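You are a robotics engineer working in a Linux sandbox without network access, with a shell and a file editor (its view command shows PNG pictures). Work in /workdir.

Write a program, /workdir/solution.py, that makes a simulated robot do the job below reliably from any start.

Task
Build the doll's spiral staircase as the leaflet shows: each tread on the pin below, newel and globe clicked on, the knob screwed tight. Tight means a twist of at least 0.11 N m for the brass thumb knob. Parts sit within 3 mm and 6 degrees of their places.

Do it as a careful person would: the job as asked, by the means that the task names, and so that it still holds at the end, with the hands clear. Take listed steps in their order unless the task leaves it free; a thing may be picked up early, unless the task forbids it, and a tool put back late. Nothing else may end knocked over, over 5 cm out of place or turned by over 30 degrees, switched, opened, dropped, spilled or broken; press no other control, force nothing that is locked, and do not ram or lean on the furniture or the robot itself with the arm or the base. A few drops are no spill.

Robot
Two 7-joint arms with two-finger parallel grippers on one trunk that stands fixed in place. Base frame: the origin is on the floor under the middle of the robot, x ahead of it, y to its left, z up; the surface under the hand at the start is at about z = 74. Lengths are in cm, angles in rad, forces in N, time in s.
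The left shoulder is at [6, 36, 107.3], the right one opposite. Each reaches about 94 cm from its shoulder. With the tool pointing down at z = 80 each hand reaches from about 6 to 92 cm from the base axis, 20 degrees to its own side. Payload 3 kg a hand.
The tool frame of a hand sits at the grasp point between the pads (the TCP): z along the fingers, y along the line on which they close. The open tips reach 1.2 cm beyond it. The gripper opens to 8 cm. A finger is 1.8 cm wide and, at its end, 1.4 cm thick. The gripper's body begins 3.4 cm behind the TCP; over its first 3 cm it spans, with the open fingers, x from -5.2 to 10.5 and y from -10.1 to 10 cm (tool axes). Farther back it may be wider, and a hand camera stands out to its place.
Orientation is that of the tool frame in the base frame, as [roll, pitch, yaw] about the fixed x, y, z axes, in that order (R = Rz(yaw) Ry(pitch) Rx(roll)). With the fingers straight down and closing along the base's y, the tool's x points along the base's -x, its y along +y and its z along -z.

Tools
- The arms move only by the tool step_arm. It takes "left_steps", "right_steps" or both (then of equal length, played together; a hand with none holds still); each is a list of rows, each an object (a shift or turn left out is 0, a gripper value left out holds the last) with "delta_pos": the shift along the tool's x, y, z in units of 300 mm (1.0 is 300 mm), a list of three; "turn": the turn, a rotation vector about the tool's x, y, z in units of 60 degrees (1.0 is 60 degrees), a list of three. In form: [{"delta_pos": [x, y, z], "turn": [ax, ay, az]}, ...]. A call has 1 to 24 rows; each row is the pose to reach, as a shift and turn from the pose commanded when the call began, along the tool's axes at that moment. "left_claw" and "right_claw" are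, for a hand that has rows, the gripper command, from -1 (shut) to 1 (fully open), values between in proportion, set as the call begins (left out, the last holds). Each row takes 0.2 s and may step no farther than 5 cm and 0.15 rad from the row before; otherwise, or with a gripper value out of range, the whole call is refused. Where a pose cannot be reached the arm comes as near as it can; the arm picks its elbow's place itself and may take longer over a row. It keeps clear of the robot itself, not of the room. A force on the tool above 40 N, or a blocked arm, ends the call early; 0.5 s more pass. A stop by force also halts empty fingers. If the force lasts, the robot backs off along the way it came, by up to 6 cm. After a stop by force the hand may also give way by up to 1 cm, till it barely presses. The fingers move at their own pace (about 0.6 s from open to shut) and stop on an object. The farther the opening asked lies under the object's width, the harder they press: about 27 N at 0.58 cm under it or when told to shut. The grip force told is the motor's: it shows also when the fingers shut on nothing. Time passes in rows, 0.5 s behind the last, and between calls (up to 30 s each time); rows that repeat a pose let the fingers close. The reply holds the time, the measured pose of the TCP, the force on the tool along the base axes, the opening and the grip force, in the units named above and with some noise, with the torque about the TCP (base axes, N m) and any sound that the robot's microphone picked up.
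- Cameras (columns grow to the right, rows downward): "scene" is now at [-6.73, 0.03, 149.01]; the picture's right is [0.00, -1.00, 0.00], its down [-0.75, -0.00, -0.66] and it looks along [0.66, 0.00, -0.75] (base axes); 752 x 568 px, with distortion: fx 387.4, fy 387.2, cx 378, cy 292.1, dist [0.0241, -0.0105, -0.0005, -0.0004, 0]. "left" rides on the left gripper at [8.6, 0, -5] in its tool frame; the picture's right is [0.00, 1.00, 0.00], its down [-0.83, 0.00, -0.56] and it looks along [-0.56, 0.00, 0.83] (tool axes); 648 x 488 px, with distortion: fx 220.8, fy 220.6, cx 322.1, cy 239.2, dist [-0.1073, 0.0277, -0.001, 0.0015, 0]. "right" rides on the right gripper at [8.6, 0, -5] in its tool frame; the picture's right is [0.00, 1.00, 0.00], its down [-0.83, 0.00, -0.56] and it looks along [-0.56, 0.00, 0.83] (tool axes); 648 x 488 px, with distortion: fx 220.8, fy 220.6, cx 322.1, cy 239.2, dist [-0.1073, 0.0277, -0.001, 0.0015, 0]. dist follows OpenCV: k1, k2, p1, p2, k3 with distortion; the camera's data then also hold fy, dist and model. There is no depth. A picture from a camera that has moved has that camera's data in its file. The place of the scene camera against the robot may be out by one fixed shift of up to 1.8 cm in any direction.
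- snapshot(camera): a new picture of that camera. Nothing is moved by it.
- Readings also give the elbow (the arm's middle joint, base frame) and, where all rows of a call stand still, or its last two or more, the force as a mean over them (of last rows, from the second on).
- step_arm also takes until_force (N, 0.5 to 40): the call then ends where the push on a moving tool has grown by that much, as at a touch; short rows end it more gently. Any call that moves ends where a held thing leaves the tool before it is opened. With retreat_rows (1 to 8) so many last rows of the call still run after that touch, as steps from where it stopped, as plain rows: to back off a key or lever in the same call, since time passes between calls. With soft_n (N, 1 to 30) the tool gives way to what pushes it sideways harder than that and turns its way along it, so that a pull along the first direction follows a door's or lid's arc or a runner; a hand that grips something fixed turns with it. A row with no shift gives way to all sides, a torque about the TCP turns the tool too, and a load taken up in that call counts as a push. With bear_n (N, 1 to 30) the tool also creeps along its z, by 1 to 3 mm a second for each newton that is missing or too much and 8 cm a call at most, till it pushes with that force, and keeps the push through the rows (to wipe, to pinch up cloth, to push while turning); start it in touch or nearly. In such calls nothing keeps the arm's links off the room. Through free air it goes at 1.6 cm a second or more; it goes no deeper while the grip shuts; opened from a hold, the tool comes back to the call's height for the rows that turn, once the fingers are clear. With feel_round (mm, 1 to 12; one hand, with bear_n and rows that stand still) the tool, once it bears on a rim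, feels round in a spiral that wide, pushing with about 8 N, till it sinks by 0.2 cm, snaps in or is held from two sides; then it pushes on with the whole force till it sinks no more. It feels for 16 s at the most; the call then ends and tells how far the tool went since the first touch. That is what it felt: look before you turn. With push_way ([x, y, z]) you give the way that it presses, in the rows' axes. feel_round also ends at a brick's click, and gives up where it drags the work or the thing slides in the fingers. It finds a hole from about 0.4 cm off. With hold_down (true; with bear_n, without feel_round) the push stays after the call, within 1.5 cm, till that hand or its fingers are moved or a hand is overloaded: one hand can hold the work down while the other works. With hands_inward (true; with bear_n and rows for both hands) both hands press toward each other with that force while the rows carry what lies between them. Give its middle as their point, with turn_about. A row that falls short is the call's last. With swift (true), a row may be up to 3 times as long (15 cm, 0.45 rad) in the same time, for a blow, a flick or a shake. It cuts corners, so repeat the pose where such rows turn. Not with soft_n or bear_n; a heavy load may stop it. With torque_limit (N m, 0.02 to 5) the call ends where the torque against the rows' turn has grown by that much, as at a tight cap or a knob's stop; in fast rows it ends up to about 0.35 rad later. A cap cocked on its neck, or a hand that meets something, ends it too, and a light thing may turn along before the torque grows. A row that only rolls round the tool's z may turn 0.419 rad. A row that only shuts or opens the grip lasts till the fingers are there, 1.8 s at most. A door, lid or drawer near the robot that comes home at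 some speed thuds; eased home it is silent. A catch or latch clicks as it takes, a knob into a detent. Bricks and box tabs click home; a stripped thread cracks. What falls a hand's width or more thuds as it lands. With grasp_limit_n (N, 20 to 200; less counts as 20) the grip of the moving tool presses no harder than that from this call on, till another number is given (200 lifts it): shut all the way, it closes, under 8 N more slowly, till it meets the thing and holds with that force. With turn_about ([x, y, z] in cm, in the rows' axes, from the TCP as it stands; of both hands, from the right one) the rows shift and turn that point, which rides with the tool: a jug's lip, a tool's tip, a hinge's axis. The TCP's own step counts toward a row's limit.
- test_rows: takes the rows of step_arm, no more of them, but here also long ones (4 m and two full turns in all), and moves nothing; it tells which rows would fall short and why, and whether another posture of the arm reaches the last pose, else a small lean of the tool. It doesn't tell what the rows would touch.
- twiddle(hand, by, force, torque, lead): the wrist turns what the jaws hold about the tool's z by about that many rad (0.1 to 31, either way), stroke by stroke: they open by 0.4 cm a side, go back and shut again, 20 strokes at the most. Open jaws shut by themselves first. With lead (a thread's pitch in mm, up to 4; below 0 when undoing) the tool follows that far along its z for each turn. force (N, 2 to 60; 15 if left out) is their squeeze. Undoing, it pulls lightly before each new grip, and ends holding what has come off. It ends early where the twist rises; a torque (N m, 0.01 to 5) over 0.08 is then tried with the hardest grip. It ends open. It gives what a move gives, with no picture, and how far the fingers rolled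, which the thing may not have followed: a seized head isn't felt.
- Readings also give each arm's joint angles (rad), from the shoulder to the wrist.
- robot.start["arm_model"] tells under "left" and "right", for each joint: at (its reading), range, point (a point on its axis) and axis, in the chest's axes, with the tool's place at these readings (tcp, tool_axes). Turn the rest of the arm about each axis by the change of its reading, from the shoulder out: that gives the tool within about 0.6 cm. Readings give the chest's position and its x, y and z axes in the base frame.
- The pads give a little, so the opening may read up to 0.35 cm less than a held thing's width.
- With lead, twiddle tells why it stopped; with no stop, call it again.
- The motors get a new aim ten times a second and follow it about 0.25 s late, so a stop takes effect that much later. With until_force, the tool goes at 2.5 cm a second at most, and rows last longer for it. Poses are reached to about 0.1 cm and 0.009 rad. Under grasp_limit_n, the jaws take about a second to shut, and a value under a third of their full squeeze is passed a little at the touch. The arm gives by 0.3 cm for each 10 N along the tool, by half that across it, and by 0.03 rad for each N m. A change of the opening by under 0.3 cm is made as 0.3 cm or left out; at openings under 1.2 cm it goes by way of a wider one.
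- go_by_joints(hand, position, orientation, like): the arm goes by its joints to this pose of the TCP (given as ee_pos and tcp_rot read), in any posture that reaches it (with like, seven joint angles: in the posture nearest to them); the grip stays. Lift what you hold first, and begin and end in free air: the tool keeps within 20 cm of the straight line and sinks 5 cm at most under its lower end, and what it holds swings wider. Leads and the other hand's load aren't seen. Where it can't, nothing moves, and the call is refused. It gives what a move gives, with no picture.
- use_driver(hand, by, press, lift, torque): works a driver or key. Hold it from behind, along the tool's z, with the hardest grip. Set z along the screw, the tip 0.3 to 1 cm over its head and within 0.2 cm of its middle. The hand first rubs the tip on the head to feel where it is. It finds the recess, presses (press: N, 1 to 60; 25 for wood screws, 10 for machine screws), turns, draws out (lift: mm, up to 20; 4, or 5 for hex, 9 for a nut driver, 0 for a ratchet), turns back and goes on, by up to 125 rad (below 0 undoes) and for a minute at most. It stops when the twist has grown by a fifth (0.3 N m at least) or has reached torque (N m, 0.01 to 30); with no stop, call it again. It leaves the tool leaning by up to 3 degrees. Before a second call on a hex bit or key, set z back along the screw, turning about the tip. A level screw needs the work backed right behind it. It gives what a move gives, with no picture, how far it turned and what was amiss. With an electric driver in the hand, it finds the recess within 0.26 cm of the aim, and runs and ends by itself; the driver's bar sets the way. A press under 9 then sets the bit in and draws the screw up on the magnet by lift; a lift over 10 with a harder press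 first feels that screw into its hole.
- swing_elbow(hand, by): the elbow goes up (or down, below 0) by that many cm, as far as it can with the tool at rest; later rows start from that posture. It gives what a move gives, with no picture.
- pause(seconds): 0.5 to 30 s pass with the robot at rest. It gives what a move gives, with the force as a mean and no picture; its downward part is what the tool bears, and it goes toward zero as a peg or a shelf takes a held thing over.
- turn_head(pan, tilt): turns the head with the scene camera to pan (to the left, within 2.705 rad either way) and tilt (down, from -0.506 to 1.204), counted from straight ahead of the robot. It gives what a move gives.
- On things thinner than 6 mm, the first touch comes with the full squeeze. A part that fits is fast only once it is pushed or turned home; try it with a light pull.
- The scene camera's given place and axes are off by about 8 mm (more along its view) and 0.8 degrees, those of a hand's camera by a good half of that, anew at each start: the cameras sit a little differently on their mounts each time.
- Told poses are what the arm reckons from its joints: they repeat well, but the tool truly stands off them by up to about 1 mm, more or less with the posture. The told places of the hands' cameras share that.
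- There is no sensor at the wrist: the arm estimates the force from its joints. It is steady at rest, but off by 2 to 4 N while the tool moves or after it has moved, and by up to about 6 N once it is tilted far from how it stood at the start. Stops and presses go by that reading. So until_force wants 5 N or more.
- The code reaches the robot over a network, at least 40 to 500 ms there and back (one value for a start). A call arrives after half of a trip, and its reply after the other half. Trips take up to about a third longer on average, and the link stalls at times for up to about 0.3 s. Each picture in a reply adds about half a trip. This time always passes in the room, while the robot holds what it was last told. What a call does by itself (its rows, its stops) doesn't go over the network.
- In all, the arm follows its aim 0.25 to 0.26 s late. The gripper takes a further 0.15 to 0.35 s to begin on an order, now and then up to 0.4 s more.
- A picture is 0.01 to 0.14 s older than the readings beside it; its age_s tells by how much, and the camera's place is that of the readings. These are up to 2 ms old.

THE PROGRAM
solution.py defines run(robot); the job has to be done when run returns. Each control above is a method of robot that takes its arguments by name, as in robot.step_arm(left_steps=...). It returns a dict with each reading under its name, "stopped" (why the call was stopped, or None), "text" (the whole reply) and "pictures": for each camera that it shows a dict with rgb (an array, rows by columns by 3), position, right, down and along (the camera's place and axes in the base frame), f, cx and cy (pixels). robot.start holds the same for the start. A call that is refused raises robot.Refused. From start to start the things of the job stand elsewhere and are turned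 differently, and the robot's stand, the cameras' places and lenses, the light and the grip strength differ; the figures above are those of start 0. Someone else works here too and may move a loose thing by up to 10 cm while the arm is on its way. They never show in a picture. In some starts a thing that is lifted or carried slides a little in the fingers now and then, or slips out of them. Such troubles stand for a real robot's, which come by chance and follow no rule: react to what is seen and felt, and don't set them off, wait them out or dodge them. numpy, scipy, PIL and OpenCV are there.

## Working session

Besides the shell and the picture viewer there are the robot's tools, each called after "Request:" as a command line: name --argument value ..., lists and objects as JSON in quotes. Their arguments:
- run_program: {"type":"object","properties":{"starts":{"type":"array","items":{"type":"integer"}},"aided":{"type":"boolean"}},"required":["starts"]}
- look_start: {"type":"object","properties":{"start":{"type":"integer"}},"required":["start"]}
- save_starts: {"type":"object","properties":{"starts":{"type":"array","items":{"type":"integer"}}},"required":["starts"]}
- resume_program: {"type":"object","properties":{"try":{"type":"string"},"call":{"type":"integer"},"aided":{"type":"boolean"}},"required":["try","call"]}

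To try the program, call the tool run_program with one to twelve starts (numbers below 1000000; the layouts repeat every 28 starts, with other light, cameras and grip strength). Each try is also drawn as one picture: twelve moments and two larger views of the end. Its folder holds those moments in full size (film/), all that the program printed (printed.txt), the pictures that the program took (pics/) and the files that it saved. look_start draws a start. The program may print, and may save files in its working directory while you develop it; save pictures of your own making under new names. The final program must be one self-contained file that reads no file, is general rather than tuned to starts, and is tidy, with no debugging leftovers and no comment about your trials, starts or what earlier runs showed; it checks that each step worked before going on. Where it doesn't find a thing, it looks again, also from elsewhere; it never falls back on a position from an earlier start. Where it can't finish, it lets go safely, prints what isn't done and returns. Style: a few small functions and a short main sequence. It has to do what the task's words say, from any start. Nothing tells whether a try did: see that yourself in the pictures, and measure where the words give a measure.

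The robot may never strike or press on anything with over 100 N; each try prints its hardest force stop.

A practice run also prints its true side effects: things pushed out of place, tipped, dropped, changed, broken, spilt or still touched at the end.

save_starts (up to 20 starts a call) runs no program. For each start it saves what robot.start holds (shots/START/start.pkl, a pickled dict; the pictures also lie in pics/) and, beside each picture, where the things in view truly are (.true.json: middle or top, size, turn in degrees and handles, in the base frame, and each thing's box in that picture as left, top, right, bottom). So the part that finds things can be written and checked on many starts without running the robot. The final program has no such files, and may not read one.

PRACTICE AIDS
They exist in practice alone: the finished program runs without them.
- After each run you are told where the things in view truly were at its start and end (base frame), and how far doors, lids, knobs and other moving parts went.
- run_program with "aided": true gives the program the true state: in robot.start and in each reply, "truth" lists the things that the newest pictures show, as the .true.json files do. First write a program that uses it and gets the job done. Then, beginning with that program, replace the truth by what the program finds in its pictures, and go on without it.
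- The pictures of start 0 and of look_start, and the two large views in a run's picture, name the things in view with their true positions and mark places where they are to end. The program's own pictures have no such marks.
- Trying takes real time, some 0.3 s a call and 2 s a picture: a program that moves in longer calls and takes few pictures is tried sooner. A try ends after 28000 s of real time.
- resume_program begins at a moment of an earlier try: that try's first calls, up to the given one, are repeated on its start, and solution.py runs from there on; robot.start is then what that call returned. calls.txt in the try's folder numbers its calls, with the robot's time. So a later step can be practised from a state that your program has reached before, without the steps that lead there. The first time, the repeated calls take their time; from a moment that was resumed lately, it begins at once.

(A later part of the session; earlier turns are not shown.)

```bash
cd /workdir; cat src/p9_hands.py; cat dev/devhooks.py dev/main.py
```

```text
# ---------------------------------------------------------------- handling a part

# What to try where a part catches: shifts at the tip of its guide, turns at the pin of the tread below.
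SHIFTS = [np.eye(4)] * 2 + [pose(at) for radius in (0.1, 0.2) for at in polar(radius, np.arange(0, 360, 90))]
TURNS = (0, 0, -1.5, 1.5, -3, 3)
# Ways in which a part may have turned between the pads.
SLIPS = [about(axis, angle) for axis in "xz" for angle in (-6, 6)] + [
    about("y", angle) for angle in (0, -6, 6, -14, 14, -24, 24, -36, 36, -50, 50)]
TIGHT, LEAD = 0.16, 0.1


def refit(room, views, thing):
    """Updates the pose of a part at rest, which the last view must still show; gives the change."""
    model = thing.model
    if model in SMALL and not room.threaded(thing.pose):
        at, _ = best_fit(room, views, model, [thing.pose])
    else:
        tilt = 0.2 if lean(thing.pose) > 1 else FIXED if model.round else 0.04
        at, _ = fit(views, model, thing.pose, ((0.4, 0.4, 0.1), (tilt, tilt, tilt if model.round else max(tilt, 0.15))))
    if fit(views[-1:], model, at, (0.05, 0.01), (2,))[1] < GOOD_FIT - 0.05:
        raise Trouble(f"the {model.name} is not where it should be")
    change, thing.pose = at @ inverse(thing.pose), at
    return change


def measure_hold(arm, views=None):
    """Updates the pose of the held part in the tool's frame, and tells if the pictures show it."""
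    views, model = [view.from_tool(arm.held) for view in views or [arm.view()]], arm.load.model
    pivot = pose(model.middle, arm.held[:3, :3].T) if model in SMALL else inverse(arm.held)
    slips, give = (SLIPS[4:], (FIXED, 0.15, FIXED)) if model.round else (SLIPS, 0.15)
    found = [fit(views, model, np.eye(4), (0.45, 0.005), WIDE)]
    found += [fit(views, model, pivot @ slip @ inverse(pivot), (0.45, give), WIDE) for slip in slips]
    # The larger a turn in the fingers, the more clearly it has to show.
    change, quality = max(found, key=lambda entry: entry[1] - min(0.005 * apart(entry[0], np.eye(4))[1], 0.12))
    # One camera hardly tells how far off a small part is, so only a clear slide counts.
    if model in SMALL and abs(carry(change, model.middle)[0]) < 0.35 and lean(change) < 9:
        change, quality = fit(views, model, np.eye(4), ((0.01, 0.1, 0.4), 0.005), WIDE)
    if quality > 0.2:
        arm.held = arm.held @ change
    return quality > 0.2


def side_look(room, arm, thing, facings):
    """A picture of a part from as near to one of some directions as the hand can get."""
    for height, angle, facing in itertools.product((6, 9), (0, -25, 25, -45, 45), facings):
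        goal = tool(thing.middle + height * UP, facing + angle)
        if np.min(room.margins(arm, [goal], arm.opening)) > 1 and room.reach(arm, goal):
            return [arm.view()]
    return []


def take(room, plan):
    """Picks a part up, after looks at it from above and from close by, unless these show it to lie otherwise."""
    arm, thing, grasp, start = plan.arm, plan.thing, plan.grasp, plan.start
    room.park(arm.other)
    arm.wide = grasp.opening
    arm.grip(arm.wide)
    sides = [[90], [180], [270]] if thing.model is GLOBE else [[90, 270]] if thing.model.round else []
    views = [view for side in sides for view in side_look(room, arm, thing, heading(start @ grasp.pose) + np.array(side))]
    for height in (LOOK_HEIGHT, 3.0):
        room.travel(arm, backed(start @ grasp.pose, height))
        views.append(arm.view())
        start = refit(room, views, thing) @ start
        if apart(start, plan.start)[1] > 15:
            return False
    if arm.glide(start @ grasp.pose, 0.6, until_force=9)["stopped"]:
        raise Trouble(f"the fingers met something on the way to the {thing.model.name}")
    held = inverse(arm.pose) @ start
    arm.grip(0)
    if not max(grasp.width - 0.6, EMPTY) < arm.opening < grasp.width + 0.4:
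        raise Trouble(f"the fingers missed the {thing.model.name}")
    arm.load, arm.held = thing, held
    lift(room, arm)
    return True


def lift(room, arm):
    """Raises the held part off whatever it stands or is threaded on."""
    height = max(3.0, room.threaded(arm.pose @ arm.held) + 1.5)
    if arm.glide(moved(arm.pose, height * UP), 0.8, until_force=15)["stopped"]:
        raise Trouble(f"the {arm.load.model.name} does not come up freely")


def let_go(arm):
    """Opens the fingers, draws them back and finds where the part has come to rest."""
    thing, start, views = arm.load, arm.pose, []
    thing.pose, arm.load = start @ arm.held, None
    arm.grip(arm.wide)
    for height in (3.0, LOOK_HEIGHT):
        arm.glide(backed(start, height), 1.0)
        views.append(arm.view())
    return views


def look_at_guide(room, arm, place, target):
    """Measures the hold and the guide in the same pictures, from either side; gives the target corrected."""
    views = []
    for side in (-1, 1):
        offsets = ([polar(3, side * angle, place.rise + 0.8) for angle in (90, 45, 135)] if place.model.round else
                   [polar(3.7, 22 + side * angle, place.rise - 1.5) for angle in (54, 90, 120)])
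        stands = [arm.to_hold(target @ pose(offset)) for offset in offsets]
        gaps, spare = room.margins(arm, stands, arm.opening)
        if any(room.reach(arm, stand) for stand in itertools.compress(stands, (gaps > 0.5) & (spare > 0.5))):
            views.append(arm.view())
    if not views:
        room.travel(arm, arm.to_hold(target, place.rise + 3))
        views.append(arm.view())
    if not measure_hold(arm, views):
        raise Trouble(f"the {place.model.name} does not show in the fingers")
    target, guide = room.track_floor(views) @ target, room.floor @ place.guide.pose
    slack = ((0.3, 0.3, 0.05) if len(views) > 1 else 0.05, FIXED)
    at, quality = fit(views, place.guide.model, guide, slack)
    return moved(target, (at - guide)[:3, 3] * [1, 1, 0] * (quality > GOOD_FIT))


def lower(arm, target, top, bottom, nudges):
    """Lowers the held part from one height over its target to another; where it catches, tries beside that."""
    for nudge in nudges:
        if not arm.glide(arm.to_hold(target @ nudge, top), 0.6, until_force=8)["stopped"]:
            arm.glide(arm.to_hold(target @ nudge, bottom - 0.15), 0.25, until_force=6)
        measure_hold(arm)
        if arm.height_over(target) < bottom + 0.33:
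            return
        arm.glide(moved(arm.pose, 1.2 * UP), 0.6)
        measure_hold(arm)
    raise Trouble(f"the {arm.load.model.name} does not go down into its place")


def pin_bearing(room, place):
    """How far round from a tread's seat the pin below stands, since each tread tips a little in its play."""
    stairs = [thing.pose for thing in room.things if thing.placed and thing.model is TREAD]
    if not stairs:
        return 0.0
    x, y, _ = (inverse(place.pose) @ max(stairs, key=lambda at: at[2, 3]))[:3, :3] @ (BOSS + RISE * UP)
    return np.clip(np.degrees(np.arctan2(y, x)), -3, 3)


def press(arm, force, rows=2, **options):
    """Bears straight down with the held part."""
    return arm.follow([arm.pose] * rows, bear_n=force, push_way=(-arm.pose[2, :3]).tolist(), **options)


def feel_in(arm, target, rise, force=8):
    """Lowers a small held part onto a guide that stands `rise` high; where it rests on the tip, feels round."""
    def is_down(height):
        offset = (arm.pose @ arm.held - target)[:3, 3]
        return np.hypot(*offset[:2]) < 0.4 and offset[2] < height

    for _ in range(3):
        if not arm.glide(arm.to_hold(target, rise + 0.5), 0.6, until_force=8)["stopped"]:
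            arm.glide(arm.to_hold(target, -0.15), 0.25, until_force=6)
        measure_hold(arm)
        if is_down(min(rise - 0.35, 0.35)):
            return
        sank = "sank" in (press(arm, force, feel_round=4)["stopped"] or "")
        measure_hold(arm)
        if "snap" in arm.heard or sank and is_down(min(rise + 0.1, 0.45)):
            return
        arm.glide(moved(arm.pose, 1.2 * UP), 0.6)
        measure_hold(arm)
    raise Trouble(f"the {arm.load.model.name} does not find its way on")


def click(arm):
    """Pushes the held part straight down until it snaps on."""
    for force in (15, 26, 30):
        if "snap" not in arm.heard:
            press(arm, force, 8)
    if "snap" not in arm.heard:
        raise Trouble(f"the {arm.load.model.name} does not click on")


def start_thread(arm, target, rise):
    """Sets the held knob on the rod and turns it until a light pull no longer lifts it."""
    for attempt in range(3):
        feel_in(arm, target @ about("z", 50 * attempt), rise)
        knob = arm.pose @ arm.held
        arm.follow([arm.to_hold(knob @ about("z", -angle)) for angle in range(8, 65 + 50 * attempt, 8)])
        if arm.glide(moved(arm.pose, 0.7 * UP), 0.15, until_force=7)["stopped"]:
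            return
    raise Trouble("the knob does not take to its thread")


def thread_on(room, arm, place, target):
    """Slides a held tread down the rod and onto the pin of the one below."""
    lower(arm, target, place.rise + 0.5, place.rise - 1.7, SHIFTS)
    bearing = pin_bearing(room, place)
    lower(arm, target, 1.3, 0, [about("z", bearing + angle) for angle in TURNS])
    arm.glide(arm.to_hold(target), 0.25, until_force=6)


def put(room, plan):
    """Brings the held part down its guide into its place, makes it fast if it is of that kind, and lets go."""
    arm, thing, place, model = plan.arm, plan.thing, plan.place, plan.thing.model
    target, top = look_at_guide(room, arm, place, plan.target), place.rise + 0.5
    way = [arm.to_hold(target, height) for height in np.linspace(0, top, 8)]
    if np.min(room.margins(arm, way, arm.wide, with_load=False)) < 0.1:
        raise Trouble(f"the {model.name} sits too far askew in the fingers")
    room.travel(arm, arm.to_hold(target, top + 0.7))
    arm.heard = ""
    if model is KNOB:
        start_thread(arm, target, place.rise)
    elif model in SMALL:
        feel_in(arm, target, place.rise, 20 if model in CLICKING else 8)
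    elif model.round:
        lower(arm, target, top, 0, SHIFTS)
    else:
        thread_on(room, arm, place, target)
    if model in CLICKING:
        click(arm)
    thing.placed = model in FASTENED
    views = let_go(arm)
    if not thing.placed:
        thing.pose = moved(target, max((thing.pose - target)[2, 3], 0) * UP)
        refit(room, views, thing)
    if not place.is_filled():
        raise Trouble(f"the {model.name} does not sit right")


def set_down(room, arm, targets):
    """Stands the held part at the first of some targets on the mat that the hand can get to."""
    for target in targets:
        roomy = np.min(room.margins(arm, [arm.to_hold(target, 0.5)], arm.wide, with_load=False)) > 0.2
        if roomy and room.reach(arm, arm.to_hold(target, 2.0)):
            measure_hold(arm)
            arm.glide(arm.to_hold(target, -0.3), 0.25, until_force=6)
            thing, views = arm.load, let_go(arm)
            thing.pose = target
            refit(room, views, thing)
            return
    raise Trouble(f"no room to set the {arm.load.model.name} down")


def screw_tight(room):
    """Turns the knob down its thread until the twist has risen to the tight mark."""
    knob, grasp = next(thing for thing in room.things if thing.model is KNOB), GRASPS[KNOB][0]
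    over = pose(knob.pose[:3, 3] + 2 * UP) @ about("z", 180) @ grasp.pose
    arm = max(room.arms, key=lambda arm: min(room.margins(arm, [over], grasp.opening)[1][0], 4) - room.is_parked(arm))
    room.park(arm.other)
    arm.wide = grasp.opening
    arm.grip(arm.wide)
    # The wrist starts from the middle of its range.
    room.travel(arm, over @ about("z", arm.side * np.degrees(arm.postures(over)[0, 6] - arm.limits[6].mean())))
    for _ in range(6):
        at = pose(knob.pose[:3, 3]) @ about("z", heading(arm.pose)) @ grasp.pose
        if arm.glide(at, 0.6, until_force=9)["stopped"]:
            raise Trouble("the fingers met something on the way to the knob")
        reply = arm.call("twiddle", hand=arm.hand, by=13, torque=TIGHT, lead=10 * LEAD)
        knob.pose = moved(knob.pose, -LEAD * float(reply.get("fingers rolled", 0)) / (2 * np.pi) * UP)
        if reply["stopped"]:
            break
    arm.grip(arm.wide)
    arm.glide(moved(arm.pose, 3 * UP), 1.0)
    if "torque asked" not in (reply["stopped"] or "") or room.threaded(knob.pose) < 0.5:
        raise Trouble("the knob is not screwed down tight")


# ---------------------------------------------------------------- the job

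def places(room):
    """The leaflet's steps, in its order."""
    def upright(grasp):
        return abs(grasp.tilt) <= 30

    def on_rod(model, height, angle=0, allowed=lambda grasp: True):
        tip = Thing(rod_tip(np.clip(ROD_LENGTH - height, 1, 6)), rod @ shift(z=ROD_LENGTH))
        return Place(room, model, rod @ shift(z=height) @ about("z", angle), tip, allowed)

    ring, pin, rod = (pose(foot) for foot in (RING_FOOT, NEWEL_FOOT, ROD_FOOT))
    yield Place(room, TOPIARY, ring, Thing(RING, ring), lambda grasp: abs(grasp.tilt) <= 75)
    yield Place(room, NEWEL, pin, Thing(PIN, pin), upright)
    yield Place(room, GLOBE, pin @ shift(z=6.3), Thing(NEWEL, pin))
    for step, model in enumerate([TREAD] * 11 + [LANDING]):
        yield on_rod(model, RISE * step, 180 + STEP_TURN * step, lambda grasp: grasp.kind == "rail")
    yield on_rod(COLLAR, 12 * RISE)
    yield on_rod(KNOB, ROD_LENGTH - 0.25, 0, lambda grasp: grasp.tilt == 0)


def free_hand(room, arm):
    """Gets a hand empty and clear, setting down what it still holds."""
    with contextlib.suppress(Trouble):
        arm.follow([arm.pose])
        if arm.load:
            lift(room, arm)
            set_down(room, arm, standing_places(room, arm.load.model, 12))
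    if arm.load:
        arm.glide(moved(arm.pose, (TABLE_Z - arm.pose[2, 3]) * UP), 0.5, until_force=6)
        let_go(arm)
    if room.margins(arm, [arm.pose], arm.opening)[0][0] < 1:
        arm.grip(max(arm.opening, arm.wide))
        arm.glide(backed(arm.pose, 5), 1.0)


def fill(room, place):
    """Does one step of the leaflet, starting afresh from a look round whenever something goes wrong."""
    in_doubt, room.setbacks = False, []
    for _ in range(20):
        plan = None
        try:
            if in_doubt:
                for arm in room.arms:
                    free_hand(room, arm)
                look_again(room, place)
                in_doubt = False
            if place.is_filled():
                return
            plan = choose(room, place)
            if not take(room, plan):
                continue
            if plan.place is place:
                return put(room, plan)
            set_down(room, plan.arm, [plan.target, *standing_places(room, plan.thing.model, 12)])
        except Trouble as trouble:
            print(f"{trouble}; looking again")
            in_doubt = True
            room.setbacks.append(plan and (plan.arm, plan.grasp))
            if len(room.setbacks) > 6:
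                break
    raise Trouble(f"the {place.model.name} could not be put in its place")


def tighten(room):
    for _ in range(3):
        try:
            return screw_tight(room)
        except Trouble as trouble:
            print(f"{trouble}; trying again")
            for arm in room.arms:
                free_hand(room, arm)
    raise Trouble("the knob could not be screwed tight")


def run(robot):
    room = Room(robot)
    try:
        get_bearings(room)
        steps = list(places(room))
        room.finished = [Thing(place.model, place.pose) for place in steps]
        for place in steps:
            fill(room, place)
        tighten(room)
        print("The staircase stands and its knob is tight.")
    except Trouble as trouble:
        missing = {model.name: count - sum(thing.placed and thing.model is model for thing in room.things)
                   for model, count in KIT.items()}
        print(f"Not done: {trouble}. The knob is not tight; not in place:", {k: n for k, n in missing.items() if n})
    for arm in room.arms if room.floor is not None else ():
        with contextlib.suppress(Trouble):
            free_hand(room, arm)
            room.park(arm)
import pickle,time,os,inspect
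np.set_printoptions(precision=3,suppress=True,linewidth=200)
NOTE=[0];SPY=[None];SAVED=set()
_bal=View.balance
def _balance(self,cast): self.cast=cast;return _bal(self,cast)
View.balance=_balance
_vinit=View.__init__
def _init(self,*a,**k):
    _vinit(self,*a,**k);self.key=SPY[0].calls if SPY[0] else 0
View.__init__=_init
def _dump(v): return dict(key=v.key,hand=v.hand,tool=v.tool,opening=v.opening,focus=v.focus,centre=v.centre,dist=v.dist,camera=v.camera,told=v.told,cast=v.cast)
def rpy(at):
    h=heading(at);return np.r_[unit(np.cross(UP,at[:3,2]))[:2]*lean(at),h].round(1)
def note(tag,views,model,at,quality,guess=None,**more):
    NOTE[0]+=1
    pickle.dump(dict(tag=tag,views=[_dump(v) for v in views],model=model.name,at=at,quality=quality,guess=guess,**more),open(f'note{NOTE[0]:03d}.pkl','wb'))
    d='' if guess is None else f'd {(at[:3,3]-guess[:3,3]).round(2)} {np.degrees(turn_vector(at[:3,:3]@guess[:3,:3].T)).round(1)}'
    print(f'[{NOTE[0]}] c{SPY[0].calls} {tag} {model.name} '+('' if tag=='hold' else f'at {at[:3,3].round(2)} {rpy(at)} ')+f'{d} q {quality:.2f}',*[f'{k} {v}' for k,v in more.items()])
_fit=fit
def fit(views,model,guess,*a,**k):
    at,q=_fit(views,model,guess,*a,**k)
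    if len(views)<=4 and a[1:]!=((2,),) and inspect.stack(0)[1].function not in QUIET: note(inspect.stack(0)[1].function,views,model,at,q,guess)
    return at,q
QUIET={'setup','confirm','best_fit'}
_tinit=Trouble.__init__
def _trouble(self,*a): _tinit(self,*a);print('   TROUBLE c%d'%SPY[0].calls,*a);LOG.append('c%d %s'%(SPY[0].calls,a[0]))
Trouble.__init__=_trouble
class Spy:
    def __init__(s,robot): s._r=robot;s.start=robot.start;s.Refused=robot.Refused;s.calls=0;s.time=robot.start.get('time_s');s.truth={};s.last=None;SPY[0]=s
    def __getattr__(s,name):
        f=getattr(s._r,name)
        def g(**k):
            s.calls+=1
            try: r=f(**k)
            except s.Refused as e: s.calls-=1;print('   REFUSED',s.calls,name,e);LOG.append('c%d refused %s'%(s.calls,name));raise
            if name=='go_by_joints': print('   SWING',s.calls,'off',np.round(np.array(r[k['hand']+'_joint angles'])-k['like'],2),'q2 %.2f'%k['like'][1],'dt %.1f'%(r['time_s']-s.time))
            s.time=r.get('time_s',s.time);s.last=r
            for t in r.get('truth') or []: s.truth[(t['name'],tuple(t['centre']))]=t
            if 'left_joint angles' in r: open('joints.txt','a').write(repr([s.calls]+[[r[h+k] for k in ('_ee_pos','_tcp_rot','_joint angles','_force')] for h in HANDS])+'\n')
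            if r.get('stopped'): print('   STOP',s.calls,name,r['stopped'][:24] if 'as much as was asked' in r['stopped'] else r['stopped'][:200])
            snd=[l for l in r['text'].split('\n') if 'sound' in l.lower() or 'heard' in l.lower()]
            if snd: print('   SOUND',s.calls,snd)
            return r
        return g
MODELS={m.name:m for m in (TREAD,LANDING,NEWEL,GLOBE,TOPIARY,COLLAR,KNOB)}
def state_key(r): return '%.1f_%.0f'%(r['time_s'],r['left_ee_pos'][1])
def save_state(room,**more):
    r=room.robot;r.readings=r.pause(seconds=0.5)
    st=dict(floor=room.floor,arms=[(a.mount,a.cast) for a in room.arms],things=[(t.model.name,t.pose,t.placed) for t in room.things],calls=r.calls,pegs=room.pegs,model=r.start['arm_model'],more=more,note=NOTE[0])
    os.makedirs('/workdir/states',exist_ok=True)
    pickle.dump(st,open('/workdir/states/%s.pkl'%state_key(r.readings),'wb'));pickle.dump(st,open('state%03d.pkl'%r.calls,'wb'));print('STATE call',r.calls,'time',r.time)
def load_state(robot):
    t=robot.start['time_s'];f='/workdir/states/%s.pkl'%state_key(robot.start)
    if t==0 or not os.path.exists(f): return None,None
    st=pickle.load(open(f,'rb'));robot.start=dict(robot.start,arm_model=st['model']);robot.calls=st['calls'];NOTE[0]=st['note']
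    room=Room(robot);room.floor=st['floor'];room.pegs=st.get('pegs',room.pegs)
    for a,(m,c) in zip(room.arms,st['arms']): a.mount,a.cast=m,c
    room.things=[Thing(MODELS[n],p,pl) for n,p,pl in st['things']]
    return room,st['more']
QUIET|={'spot_pads'}
_choose=choose
def choose(room,place):
    t=time.time();p=_choose(room,place)
    print(f'PLAN c{room.robot.calls} {place.model.name} z{place.pose[2,3]-room.floor[2,3]:.1f} {"" if p.place is place else "STOPOVER "+p.thing.model.name+" "}{p.arm.hand} {p.grasp.kind} {p.grasp.tilt} score {p.score:.2f} from {p.thing.pose[:3,3].round(1)} lean {lean(p.thing.pose):.0f} ({time.time()-t:.0f}s)')
    return p
_stock=take_stock
def take_stock(room,*a,**k):
    _stock(room,*a,**k)
    print('STOCK c%d'%room.robot.calls,'lacks',[m.name for m in KIT if room.lacks(m)],' '.join(f'{t.model.name[:3]}{t.middle.round(1).tolist()}'+(f'L{lean(t.pose):.0f}' if lean(t.pose)>3 else '') for t in room.things if not t.placed))
_run=run;_gb=get_bearings
def get_bearings(room):
    if room.floor is None: _gb(room);save_state(room);print('floor',room.floor[:3,3],heading(room.floor))
def run(robot):
    global Room
    robot=Spy(robot);room,more=load_state(robot)
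    if room: Room=lambda r:room
    _run(robot);summary()
LOG=[]
def summary():
    print('SUMMARY t',SPY[0].time,'calls',SPY[0].calls,'|',' | '.join(LOG))
QUIET|={'best_attitude','best_of','<listcomp>'}
_cal=calibrate
def calibrate(views,z):
    r=_cal(views,z);pickle.dump(([_dump(v) for v in views],r),open('views.pkl','wb'));return r
QUIET|={'measure_hold'}
_mh=measure_hold
def measure_hold(arm,views=None):
    views=views or [arm.view()];before=arm.held;ok=_mh(arm,views);vs=[v.from_tool() for v in views]
    w=arm.pose@arm.held
    note('hold',vs,arm.load.model,arm.held,_fit(vs,arm.load.model,arm.held,(.02,.002),(2,))[1],before,w=(w[:3,3]-FLOOR[0][:3,3]).round(2).tolist()+rpy(w).tolist(),g=arm.opening)
    return ok
FLOOR=[None];_fill=fill
def fill(room,place):
    FLOOR[0]=room.floor;c=room.robot.calls;_fill(room,place)
    if room.robot.calls>c: save_state(room)
_call=Arm.call
def _armcall(self,control,**k):
    r=_call(self,control,**k)
    if control=='twiddle' or 'feel_round' in k: print('   FELT',self.robot.calls,[l for l in r['text'].split('\n') if l.startswith(('fingers','strokes','the '))],self.pose[:3,3],self.opening)
    return r
Arm.call=_armcall
_refit=refit
def refit(room,views,thing):
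    before=thing.pose
    try: return _refit(room,views,thing)
    finally:
        if thing.model in SMALL: note('refit',views,thing.model,thing.pose,_fit(views[-1:],thing.model,thing.pose,(.05,.01),(2,))[1],before)
_tf=Room.track_floor
def _track(self,views,guess=None):
    before=self.floor;c=_tf(self,views,guess);FLOOR[0]=self.floor
    if apart(before,self.floor)[0]>.2 or apart(before,self.floor)[1]>.5: print('   FLOOR c%d'%self.robot.calls,self.floor[:2,3].round(2),round(heading(self.floor),1))
    return c
Room.track_floor=_track
```

```bash
cd /workdir; head -c 5000 runs/032_start76/printed.txt; echo ......; head -c 200 runs/032_start76/calls.txt; ls runs/032_start76 | head -30; cat dev/notes.py
```

```text
STOCK c40 lacks [] new[58.8, -13.6, 78.5] kno[58.3, -6.0, 76.2] top[62.9, -0.2, 77.5] col[63.7, -22.0, 76.0] tre[69.2, -31.6, 78.6] tre[67.3, 8.2, 78.7] glo[54.3, -7.5, 75.8] lan[79.4, -46.8, 78.6] tre[70.5, 17.8, 78.7] tre[84.9, 18.3, 78.7] tre[62.6, -46.2, 78.6] tre[55.7, -33.9, 78.7] tre[79.0, 5.9, 78.7] tre[79.8, -30.2, 78.6] tre[54.9, 13.6, 78.7] tre[55.1, -0.3, 78.7] tre[55.6, -47.0, 78.6]
STATE call 41 time 85.1
floor [ 75.39  -13.013  76.337] 0.01970892196226122
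PLAN c41 topiary z0.0 STOPOVER tread right rail 30 score 2.10 from [78.4  9.3 75. ] lean 0 (25s)
[1] c46 refit tread at [78.21  9.32 74.92] [  -0.2    0.3 -105. ] d [-0.15  0.02 -0.03] [-0.2  0.3  0.1] q 0.53
   SWING 47 off [-0.01  0.    0.02 -0.   -0.02  0.01  0.01] q2 0.93 dt 1.3
[2] c49 refit tread at [78.2   9.31 74.87] [  -0.2    0.5 -105.1] d [-0.02 -0.01 -0.04] [-0.   0.2 -0.1] q 0.54
   SWING 54 off [ 0.02 -0.   -0.03  0.    0.02 -0.   -0.01] q2 0.67 dt 2.3
   SWING 55 off [ 0.02 -0.   -0.03 -0.    0.02  0.   -0.01] q2 0.64 dt 2.3
   SWING 56 off [ 0.    0.   -0.01 -0.    0.01 -0.   -0.  ] q2 0.61 dt 2.4
[3] c58 hold tread d [ 0.1  -0.34 -0.31] [ 2.6  0.1 -0.2] q 0.66 w [-9.39, -31.68, 0.91, -0.7, 1.9, 1.6] g 0.3
[4] c64 refit tread at [ 66.24 -44.5   74.92] [-0.2 -0.2  0.1] d [-0.08 -0.03 -0.02] [-0.2 -0.2  0.1] q 0.67
PLAN c64 topiary z0.0 right waist 45 score 0.78 from [62.9 -0.2 75. ] lean 0 (22s)
   SWING 70 off [ 0.03 -0.01 -0.03 -0.    0.02  0.01 -0.01] q2 0.66 dt 2.1
[5] c72 refit topiary at [62.82 -0.22 74.98] [-0.   0.  -4.9] d [-0.06 -0.01  0.01] [0. 0. 0.] q 0.59
[6] c74 refit topiary at [62.85 -0.28 74.97] [ 0.   0.  -4.9] d [ 0.03 -0.07 -0.01] [ 0.  0. -0.] q 0.61
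   SWING 79 off [-0.02  0.    0.03  0.   -0.01 -0.01  0.01] q2 0.50 dt 2.1
   SWING 80 off [-0.02  0.    0.03 -0.   -0.02  0.01  0.01] q2 0.60 dt 2.1
   SWING 81 off [-0.    0.    0.01 -0.   -0.01  0.    0.01] q2 0.74 dt 2.0
[7] c85 hold topiary d [-0.29  0.   -0.28] [ 0.  -5.6  0. ] q 0.52 w [6.31, 11.06, 1.13, 3.7, 4.6, -40.0] g 2.22
[8] c85 look_at_guide ring at [82.26 -5.17 76.33] [-0.  0.  0.] d [-0.07 -0.06 -0.01] [-0.  0.  0.] q 0.34
   STOP 88 step_arm stopped in row 8 (right 
[9] c89 hold topiary d [ 0.02 -0.01 -0.02] [ 0. -0. -0.] q 0.49 w [6.9, 7.76, 0.36, -0.0, 0.2, -40.0] g 2.22
[10] c91 hold topiary d [-0.16 -0.02 -0.28] [ 0.  -4.8  0. ] q 0.53 w [6.72, 7.94, 1.58, 3.0, 3.8, -40.0] g 2.22
   STOP 93 step_arm stopped in row 7 (right 
[11] c94 hold topiary d [-0.03  0.01  0.01] [0. 0. 0.] q 0.60 w [6.96, 7.78, 0.36, 0.1, -0.4, -39.5] g 2.22
[12] c96 hold topiary d [-0.04  0.01 -0.05] [ 0.  -1.2 -0. ] q 0.59 w [6.89, 7.74, 1.52, 0.8, 0.8, -39.9] g 2.22
   STOP 98 step_arm stopped in row 8 (right 
[13] c99 hold topiary d [-0.   -0.01 -0.01] [-0. -0.  0.] q 0.61 w [7.02, 7.69, 0.38, -0.2, 0.4, -40.4] g 2.22
[14] c101 hold topiary d [-0.01  0.01  0.01] [ 0. -0.  0.] q 0.62 w [7.0, 7.68, 1.54, -0.2, 0.4, -40.4] g 2.22
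   STOP 103 step_arm stopped in row 7 (right 
[15] c104 hold topiary d [ 0.   -0.   -0.02] [ 0.  -0.3 -0. ] q 0.60 w [6.95, 7.88, 0.37, 0.5, 0.1, -39.9] g 2.22
[16] c106 hold topiary d [-0.01  0.    0.01] [ 0. -0.  0.] q 0.59 w [6.95, 7.85, 1.57, 0.5, 0.1, -39.9] g 2.22
   STOP 108 step_arm stopped in row 7 (right 
[17] c109 hold topiary d [ 0.   -0.   -0.01] [-0.  0. -0.] q 0.61 w [6.84, 7.81, 0.32, -0.1, 0.1, -39.9] g 2.22
[18] c114 refit topiary at [82.11 -5.02 76.66] [ -0.  -0. -40.] d [-0.15  0.15 -0.01] [-0. -0.  0.] q 0.06
   TROUBLE c114 the topiary is not where it should be
the topiary is not where it should be; looking again
STOCK c153 lacks [] new[58.8, -13.6, 78.5] kno[58.3, -6.0, 76.2] tre[69.4, -42.9, 78.6] col[63.7, -22.0, 75.9] glo[54.3, -7.5, 75.8] tre[67.3, 8.2, 78.7] tre[84.9, 18.3, 78.7] tre[73.9, -29.0, 78.6] tre[70.5, 17.8, 78.7] top[89.2, 2.6, 75.2]L90 tre[55.7, -33.9, 78.7] tre[62.6, -46.2, 78.7] tre[55.5, -47.0, 78.6] tre[54.9, 13.5, 78.7] lan[79.4, -46.8, 78.6] tre[55.1, -0.3, 78.7] tre[80.1, -30.2, 78.6]
   TROUBLE c153 the fingers cannot get at the topiary
the fingers cannot get at the topiary; looking again
STOCK c191 lacks [] kno[58.3, -6.0, 76.2] new[58.8, -13.6, 78.5] tre[69.3, -42.9, 78.6] col[63.7, -22.0, 75.9] glo[54.3, -7.5, 75.8] tre[67.3, 8.2, 78.7] tre[73.9, -29.0, 78.6] tre[85.0, 18.3, 78.6] top[89.2, 2.7, 75.2]L91 tre[70.6, 17.8, 78.7] tre[55.7, -33.9, 78.7] tre[55.1, -0.3, 78.7] tre[62.6, -46.2, 78.6] tre[54.9, 13.6, 78.7] lan[79.4, -46.8, 78.6] tre[55.5, -47.0, 78.6] tre[80.1, -30.2, 78.6]
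   TROUBLE c191 the fingers cannot get at the topiary
the fingers cannot get at the topiary; looking again
STOCK c229 lacks [] new[58.8, -13.6, 78.5] kno[58.3, -6.0, 76.2] col[63.7, -22.0, 76.0] tre[69.4, -42.9, 78.6] glo[54.3, -7.5, 75.8] tre[67.3, 8.2, 78.7] tre[84.9, 18.3, 78.7] tre[73.9, -29.0, 78.6] tre[70.5, 17.8, 78.7] top[89.2, 2.7, 75.2]L91 tre[62.6, -46.2, 78.6] tre[55.7, -33.9, 78.7] tre[54.9, 13.6, 78.7] tre[55.1, -0.3, 78.7] tre[55.5, -47.0, 78.6] lan[79.4, -46.8, 78.7] tre[80.1, -30.2, 78.6]
   TR......
1 4.2 s step_arm
2 6.5 s step_arm
3 7.7 s turn_head
4 7.7 s snapshot
5 10.4 s step_arm
6 11.2 s step_arm
7 13.8 s step_arm
8 13.8 s snapshot
9 15.8 s step_arm
10 15.9 s snapshot
11 18.3 s step_arm
12 calls.txt
film
film.png
joints.txt
note001.pkl
note002.pkl
note003.pkl
note004.pkl
note005.pkl
note006.pkl
note007.pkl
note008.pkl
note009.pkl
note010.pkl
note011.pkl
note012.pkl
note013.pkl
note014.pkl
note015.pkl
note016.pkl
note017.pkl
note018.pkl
pics
printed.txt
solution.py
state041.pkl
views.pkl
import sys;sys.path.insert(0,'/workdir/dev')
from data import *
ALL={m.name:m for m in globals().copy().values() if isinstance(m,Model)}
def rundir(run): return glob.glob(f'/workdir/runs/{run}*')[0]
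import functools
@functools.cache
def picmap(run):
    P=sorted((f for f in glob.glob(rundir(run)+'/pics/*.png') if '/000_' not in f),key=lambda f:int(f.split('/')[-1].split('_')[0]))
    C=[int(l.split()[0]) for l in open(rundir(run)+'/calls.txt') if 'snapshot' in l]
    return dict(zip(C[::-1],P[::-1]))
def mkview(d,run):
    v=View.__new__(View);v.__dict__.update(d)
    v.rgb=np.float32(d['rgb'] if 'rgb' in d else cv2.imread(picmap(run)[d['key']])[...,::-1]);return v.balance(d['cast'])
def load(run,n):
    N=pickle.load(open(rundir(run)+f'/note{n:03d}.pkl','rb'));N['views']=[mkview(d,run) for d in N['views']];return N
if __name__=='__main__':
    ims=[];L=[];full='-f' in sys.argv;a=[x for x in sys.argv[1:] if x[0]!='-'];size=320 if '-s' in sys.argv else 400
    for n in a[1:]:
        for n in (range(int(n.split(':')[0]),int(n.split(':')[1])+1) if ':' in n else [int(n)]):
            N=load(a[0],n)
            for v in N['views'][-1:] if '-l' in sys.argv else N['views']:
                if full:
                    im=np.uint8(v.rgb).copy();P=outline(v,ALL[N['model']],N['at'])[0]
                    for q in v.project(carry(N['at'],P))[::3]: im[np.clip(int(q[1]+.5),0,487),np.clip(int(q[0]+.5),0,647)]=(0,255,0)
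                    ims.append(im[::-1,::-1][70:])
                else: ims.append(overlay(v,ALL[N['model']],N['at'],size,pad=20 if '-w' in sys.argv else 8))
                L.append(f"{n} {N['tag']} {N['quality']:.2f}")
    mont(ims,min(len(ims),3 if full else (6 if size==320 else 5)),labels=L)
```

```bash
cd /workdir; head -c 11000 runs/032_start68/printed.txt
```

```text
STOCK c44 lacks [] top[61.5, -46.7, 77.6] col[63.1, 3.7, 76.0] new[58.8, -8.5, 78.5] kno[62.9, -12.0, 76.3] tre[69.2, -26.6, 78.7] tre[59.4, -26.6, 78.7] tre[76.6, -29.6, 78.7] tre[67.8, 21.8, 78.7] tre[69.2, 11.0, 78.7] tre[62.3, -36.7, 78.7] tre[57.2, 23.7, 78.7] tre[81.6, -38.6, 78.7] tre[55.9, -1.8, 78.7] tre[56.4, 11.0, 78.7] glo[52.8, -13.0, 75.0] tre[86.6, 25.2, 78.7] lan[81.2, -48.5, 78.5]L9
STATE call 45 time 89.9
floor [75.438 -7.933 76.386] 0.043569681229375865
PLAN c45 topiary z0.0 STOPOVER tread left rail 0 score 2.10 from [68.6 14.4 75. ] lean 0 (22s)
[1] c50 refit tread at [68.57 14.44 74.99] [   0.1    0.5 -105.3] d [-0.02  0.05  0.  ] [ 0.1  0.5 -0. ] q 0.54
[2] c52 refit tread at [68.56 14.46 74.97] [   0.2    0.4 -105.3] d [-0.01  0.02 -0.01] [ 0.1 -0.1 -0. ] q 0.54
[3] c58 hold tread d [-0.17 -0.15 -0.19] [ 1.5 -0.7 -1.9] q 0.62 w [-1.06, 20.59, 0.84, -1.8, -0.1, 46.9] g 0.32
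[4] c64 refit tread at [74.31 12.78 75.05] [-0.3 -0.1 44.8] d [ 0.04 -0.08  0.07] [-0.3 -0.1 -0.2] q 0.57
PLAN c64 topiary z0.0 STOPOVER topiary right waist 0 score 0.86 from [ 61.5 -46.7  75. ] lean 0 (19s)
[5] c71 refit topiary at [ 61.44 -46.72  75.04] [ 0.   0.  -1.2] d [-0.02  0.02  0.05] [0. 0. 0.] q 0.63
[6] c73 refit topiary at [ 61.43 -46.71  75.03] [ 0.   0.  -1.2] d [-0.01  0.   -0.01] [-0.  0. -0.] q 0.64
[7] c78 hold topiary d [-0.06  0.03  0.11] [-0. -0. -0.] q 0.56 w [-15.41, -8.92, 0.53, 0.1, -0.1, -120.3] g 2.06
   STOP 79 step_arm stopped in row 15 (right
[8] c84 refit topiary at [ 60.05 -16.99  75.04] [  -0.    0. -120.] d [ 0.11 -0.04  0.06] [-0.  0.  0.] q 0.66
PLAN c84 topiary z0.0 STOPOVER newel right waist 0 score 1.60 from [58.8 -8.5 75. ] lean 0 (14s)
[9] c90 refit newel at [58.76 -8.5  74.96] [ 0.   0.  -7.1] d [-0.03  0.02 -0.02] [ 0. -0. -0.] q 0.62
[10] c92 refit newel at [58.75 -8.5  74.96] [ 0.   0.  -7.1] d [-0.01 -0.   -0.  ] [-0.  0. -0.] q 0.60
[11] c97 hold newel d [-0.02  0.04  0.04] [0. 1. 0.] q 0.62 w [-5.96, -29.95, 0.54, -0.8, -0.3, -90.1] g 1.13
[12] c103 refit newel at [ 69.57 -37.99  74.98] [  0.  -0. -90.] d [ 0.11 -0.05 -0.  ] [ 0. -0. -0.] q 0.67
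PLAN c103 topiary z0.0 STOPOVER globe left waist 0 score 1.60 from [ 52.8 -13.   74.1] lean 0 (11s)
   SWING 106 off [-0.02 -0.    0.02  0.   -0.01 -0.    0.01] q2 0.36 dt 2.3
   SWING 107 off [-0.03  0.    0.04  0.   -0.03  0.    0.02] q2 0.51 dt 2.2
   SWING 108 off [-0.    0.    0.01 -0.   -0.01  0.01  0.  ] q2 0.67 dt 2.2
   SWING 114 off [-0.01  0.    0.01  0.   -0.01 -0.    0.  ] q2 0.65 dt 1.9
   SWING 115 off [ 0. -0. -0.  0.  0. -0.  0.] q2 0.67 dt 1.9
[13] c119 refit globe at [ 53.74 -13.11  74.82] [ -8.8 -83.5  -0.6] d [ 0.97 -0.07  0.76] [ -4.8 -83.9  -4.5] q 0.52
PLAN c119 topiary z0.0 STOPOVER knob right waist 15 score 1.60 from [ 62.9 -12.   75. ] lean 0 (12s)
[14] c126 refit knob at [ 62.79 -12.04  74.99] [-0. -0. -6.] d [-0.08  0.    0.01] [-0.  -0.  -4.7] q 0.47
[15] c128 refit knob at [ 62.85 -12.04  75.02] [ 0.   0.  -7.1] d [ 0.06 -0.    0.02] [ 0.   0.  -1.1] q 0.43
   SWING 133 off [-0.02  0.    0.03 -0.   -0.01 -0.    0.01] q2 0.51 dt 2.4
   SWING 134 off [-0.02  0.    0.03  0.   -0.02  0.    0.02] q2 0.60 dt 2.3
   SWING 135 off [-0.03  0.    0.04  0.   -0.04  0.    0.03] q2 0.70 dt 2.3
[16] c137 hold knob d [ 0.    0.   -0.01] [-0.  0. -0.] q 0.35 w [-6.16, 18.05, 0.56, 0.3, 0.1, 40.2] g 2.41
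[17] c143 refit knob at [69.09  9.72 75.26] [-19.4  17.6  35.5] d [-0.34 -0.34  0.28] [-19.9  17.   -3.2] q 0.61
PLAN c143 topiary z0.0 left waist 60 score 0.87 from [ 60.1 -17.   75. ] lean 0 (12s)
   SWING 145 off [ 0.    0.   -0.   -0.    0.01 -0.    0.  ] q2 0.16 dt 2.2
   SWING 146 off [-0.04 -0.    0.04  0.   -0.    0.    0.  ] q2 0.04 dt 2.2
   SWING 147 off [-0.15 -0.    0.15  0.    0.02  0.   -0.01] q2 -0.08 dt 2.3
[18] c154 refit topiary at [ 60.12 -16.93  75.07] [   0.    0. -120.] d [0.07 0.06 0.03] [0. 0. 0.] q 0.52
[19] c156 refit topiary at [ 60.07 -16.94  75.07] [   0.    0. -120.] d [-0.05 -0.02 -0.01] [-0. -0. -0.] q 0.48
   SWING 161 off [ 0.01 -0.01 -0.01  0.    0.03  0.   -0.03] q2 0.54 dt 4.2
   SWING 162 off [-0.01  0.02  0.04 -0.02  0.15 -0.01 -0.16] q2 1.12 dt 3.8
[20] c166 hold topiary d [ 0.01 -0.04  0.03] [0.  0.5 0. ] q 0.53 w [7.23, 10.77, 1.14, -0.1, -0.4, -50.2] g 2.26
[21] c166 look_at_guide ring at [82.39 -0.07 76.37] [-0.   0.  -0.1] d [-0.07 -0.09 -0.02] [-0.  0.  0.] q 0.48
[22] c170 hold topiary d [ 0.03 -0.01 -0.01] [ 0. -0.  0.] q 0.52 w [6.96, 7.65, 0.06, -0.2, -0.1, -50.2] g 2.26
[23] c175 refit topiary at [82.39 -0.05 76.42] [ -0.   -0.  -50.1] d [ 0.01  0.02 -0.03] [-0. -0. -0.] q 0.67
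STATE call 176 time 421.7
PLAN c176 newel z0.0 right waist 0 score 2.72 from [ 69.6 -38.   75. ] lean 0 (1s)
   SWING 180 off [-0.01  0.    0.01 -0.01 -0.    0.01 -0.  ] q2 0.37 dt 2.1
   SWING 181 off [-0.01  0.    0.02 -0.   -0.01 -0.    0.01] q2 0.44 dt 2.1
   SWING 182 off [-0.04 -0.    0.04 -0.   -0.03  0.    0.02] q2 0.52 dt 2.0
[24] c186 refit newel at [ 69.56 -38.    74.99] [ -0.  -0. -90.] d [-0.01 -0.01  0.  ] [-0. -0. -0.] q 0.68
[25] c188 refit newel at [ 69.56 -38.    75.01] [ -0.  -0. -90.] d [0.01 0.   0.03] [-0. -0. -0.] q 0.66
   SWING 193 off [-0.01  0.    0.01 -0.   -0.    0.   -0.  ] q2 0.56 dt 2.1
   SWING 194 off [ 0.01 -0.   -0.01 -0.    0.01  0.   -0.01] q2 0.66 dt 2.1
[26] c198 hold newel d [-0.02 -0.02 -0.01] [-0.1  0.   0. ] q 0.36 w [-6.7, -0.23, 1.68, 0.0, -0.2, -160.6] g 1.13
[27] c198 look_at_guide pin at [67.77 -5.3  76.39] [-0.  0. -0.] d [0.01 0.02 0.  ] [-0.  0. -0.] q 0.67
   STOP 201 step_arm stopped in row 7 (right 
[28] c202 hold newel d [ 0.14 -0.   -0.03] [ 0.   0.9 -0. ] q 0.39 w [-7.82, 2.62, 0.91, -0.3, 0.7, -160.2] g 1.13
[29] c204 hold newel d [ 0.03 -0.01 -0.01] [ 0.1 -0.   0. ] q 0.37 w [-7.84, 2.59, 2.1, -0.4, 0.7, -160.2] g 1.13
   STOP 206 step_arm stopped in row 7 (right 
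[30] c207 hold newel d [ 0.16 -0.02 -0.09] [-0.  0.  0.] q 0.38 w [-7.92, 2.55, 1.01, 0.2, 0.2, -160.2] g 1.13
[31] c209 hold newel d [-0.01  0.02  0.07] [-0.   1.3  0. ] q 0.35 w [-7.86, 2.58, 2.16, -0.2, 1.5, -160.2] g 1.13
   STOP 211 step_arm stopped in row 7 (right 
[32] c212 hold newel d [ 0.09 -0.01 -0.06] [-0.1  0.   0. ] q 0.38 w [-7.89, 2.53, 1.01, -0.2, 0.1, -159.8] g 1.13
[33] c214 hold newel d [ 0.14 -0.02 -0.06] [0. 0. 0.] q 0.31 w [-7.89, 2.42, 2.25, -0.2, 0.1, -159.8] g 1.13
   STOP 216 step_arm stopped in row 7 (right 
[34] c217 hold newel d [-0.1   0.02  0.07] [ 0.   0.9 -0. ] q 0.37 w [-7.5, 2.54, 1.1, -0.5, 1.0, -159.8] g 1.1
[35] c219 hold newel d [-0.03 -0.01  0.  ] [ 0.1 -0.  -0. ] q 0.31 w [-7.5, 2.51, 2.27, -0.6, 0.9, -159.8] g 1.1
   STOP 221 step_arm stopped in row 7 (right 
[36] c222 hold newel d [ 0.05  0.   -0.02] [ 0.   0.2 -0. ] q 0.35 w [-7.64, 2.67, 1.11, 0.3, 0.3, -160.2] g 1.1
[37] c224 hold newel d [-0.03 -0.01  0.01] [ 0.  0. -0.] q 0.30 w [-7.67, 2.69, 2.27, 0.3, 0.3, -160.2] g 1.1
   STOP 226 step_arm stopped in row 6 (right 
[38] c227 hold newel d [ 0.14 -0.   -0.03] [ 0.   1.2 -0. ] q 0.36 w [-7.9, 2.64, 1.03, -0.6, 1.0, -160.1] g 1.1
[39] c229 hold newel d [ 0.1  -0.02 -0.04] [ 0.  0. -0.] q 0.29 w [-7.97, 2.6, 2.26, -0.6, 1.0, -160.1] g 1.1
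   STOP 231 step_arm stopped in row 11 (right
[40] c232 hold newel d [-0.06  0.02  0.06] [ 0.   0.9 -0. ] q 0.38 w [-7.89, 2.59, 0.22, -0.0, 0.8, -160.1] g 1.13
   TROUBLE c235 the newel does not click on
the newel does not click on; looking again
[41] c241 hold newel d [ 0.22 -0.02 -0.76] [-0.  0.  0.] q 0.50 w [-15.24, -5.97, 1.33, -0.3, -0.4, 0.4] g 1.13
   STOP 242 step_arm stopped in row 17 (right
[42] c247 refit newel at [ 59.95 -13.93  75.02] [ 0.  0. -0.] d [-0.02 -0.02  0.03] [ 0.  0. -0.] q 0.55
   SWING 249 off [-0.01  0.    0.01 -0.   -0.01  0.01  0.01] q2 0.37 dt 2.2
   SWING 250 off [-0.02  0.    0.03 -0.   -0.01  0.    0.01] q2 0.29 dt 2.3
   SWING 255 off [-0. -0. -0.  0.  0. -0. -0.] q2 0.47 dt 2.1
STOCK c290 lacks [] col[63.1, 3.7, 76.0] new[60.0, -13.9, 78.5] kno[69.5, 10.2, 76.3] tre[59.4, -26.6, 78.7] tre[69.2, -26.6, 78.7] tre[75.5, 16.0, 78.7] tre[67.8, 21.8, 78.7] tre[76.6, -29.6, 78.7] tre[57.2, 23.7, 78.8] tre[62.3, -36.7, 78.7] tre[81.6, -38.6, 78.7] tre[55.9, -1.8, 78.7] tre[56.3, 11.0, 78.7] glo[52.8, -13.1, 75.0] tre[86.6, 25.2, 78.7] lan[81.2, -48.6, 78.5]L9
PLAN c290 newel z0.0 left waist 0 score 2.64 from [ 60.  -13.9  75. ] lean 0 (0s)
[43] c296 refit newel at [ 59.97 -13.94  75.  ] [ 0.   0.  -2.9] d [ 0.   -0.    0.04] [-0.  0. -0.] q 0.57
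[44] c298 refit newel at [ 59.98 -13.93  75.  ] [-0.   0.  -2.9] d [ 0.01  0.01 -0.  ] [-0.  0. -0.] q 0.55
[45] c305 hold newel d [-0.    0.02 -0.01] [-0.2 -0.  -0. ] q 0.37 w [-9.71, 0.24, 1.7, 0.2, 0.2, 140.2] g 1.13
[46] c305 look_at_guide pin at [67.61 -5.37 76.39] [0.  0.  0.3] d [-0.02  0.02  0.01] [ 0.  0. -0.] q 0.79
[47] c309 hold newel d [ 0.05  0.02 -0.01] [-0.  -0.1  0. ] q 0.37 w [-7.78, 2.6, 0.15, 0.1, 0.1, 140.2] g 1.13
   SOUND 310 ['heard: snap']
STATE call 316 time 667.7
PLAN c316 globe z6.3 right waist 0 score 2.01 from [ 52.8 -13.1  74. ] lean 0 (1s)
   SWING 325 off [ 0.03 -0.   -0.03 -0.    0.02 -0.   -0.02] q2 0.30 dt 2.1
   SWING 326 off [ 0.02 -0.   -0.02 -0.    0.   -0.   -0.  ] q2 0.28 dt 2.3
   SWING 327 off [ 0.02 -0.   -0.02  0.    0.01 -0.   -0.01] q2 0.27 dt 2.1
   SWING 328 off [ 0.03  0.   -0.03 -0.    0.01  0.   -0.01] q2 0.26 dt 2.2
[48] c332 refit globe at [ 53.7  -13.22  74.82] [-17.5 -82.2  59.4] d [ 0.93 -0.17  0.77] [-20.2 -81.6   3.1] q 0.41
PLAN c332 globe z6.3 left ball 0 score -0.00 from [ 53.7 -13.2  74.8] lean 84 (11s)
   SWING 335 off [-0.   -0.    0.    0.   -0.01  0.    0.  ] q2 0.36 dt 2.3
   SWING 336 off [-0.02  0.    0.02  0.   -0.01 -0.    0.01] q2 0.51 dt 2.2
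   SWING 337 off [ 0.  0. -0. -0. -0.  0.  0.] q2 0.67 dt 2.2
   SWING 343 off [-0.01  0.    0.01  0.   -0.01  0.    0.  ] q2 0.65 dt 1.9
   SWING 344 off [ 0. -0. -0. -0.  0.  0.  0.] q2 0.67 dt 1.9
[49] c348 refit globe at [ 53.72 -13.12  74.86] [ -8.8 -83.5  70.4] d [0.02 0.1  0.04] [-6.   0.9  6.6] q 0.45
[50] c350 refit globe at [ 53.74 -13.12  74.87] [ -8.8 -83.5  71.7] d [ 0.02 -0.    0.01] [-2.2  0.2  0.2] q 0.46
   SWING 355 off [-0. -0. -0.  0. -0. -0. -0.] q2 0.56 dt 1.7
   SWING 356 off [ 0.01 -0.01 -0.01  0.    0.02  0.01 -0.01] q2 0.78 dt 1.8
[51] c360 hold globe d [-0.04 -0.07 -0.  ] [0. 0. 0.] q 0.61 w [-10.63, 2.14, 7.72, 0.1, -0.1, 100.1] g 1.54
[52] c360 look_at_guide newel at [67.58 -5.28 76.36] [-0.  -0.   0.5] d [-0.01  0.03 -0.03] [-0. -0.  0.] q 0.46
   STOP 363 step_arm stopped in row 8 (left h
[53] c364 hold globe d [ 0.02  0.03 -0.  ] [ 0.  0. -0.] q 0.60 w [-7.74, 2.57, 6.85, 0.1, -0.2, 100.4] g 1.54
   STOP 365 step_arm stopped in row 2 (left hand): it sank and bears again, or is held from two sides; the commanded pose is now the measured one
   FELT 365 ['the left tool went since the first touch: [0.51, 0.09, -0.97]'] [67.99 -4.15 83.21] 1.48
[54] c366 hold globe d [0. 0. 0.] [0. 0. 0.] q 0.02 w [-7.21, 2.58, 5.91, -2.8, 0.6, 99.4] g 1.48
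[55] c368 hold globe d 
```

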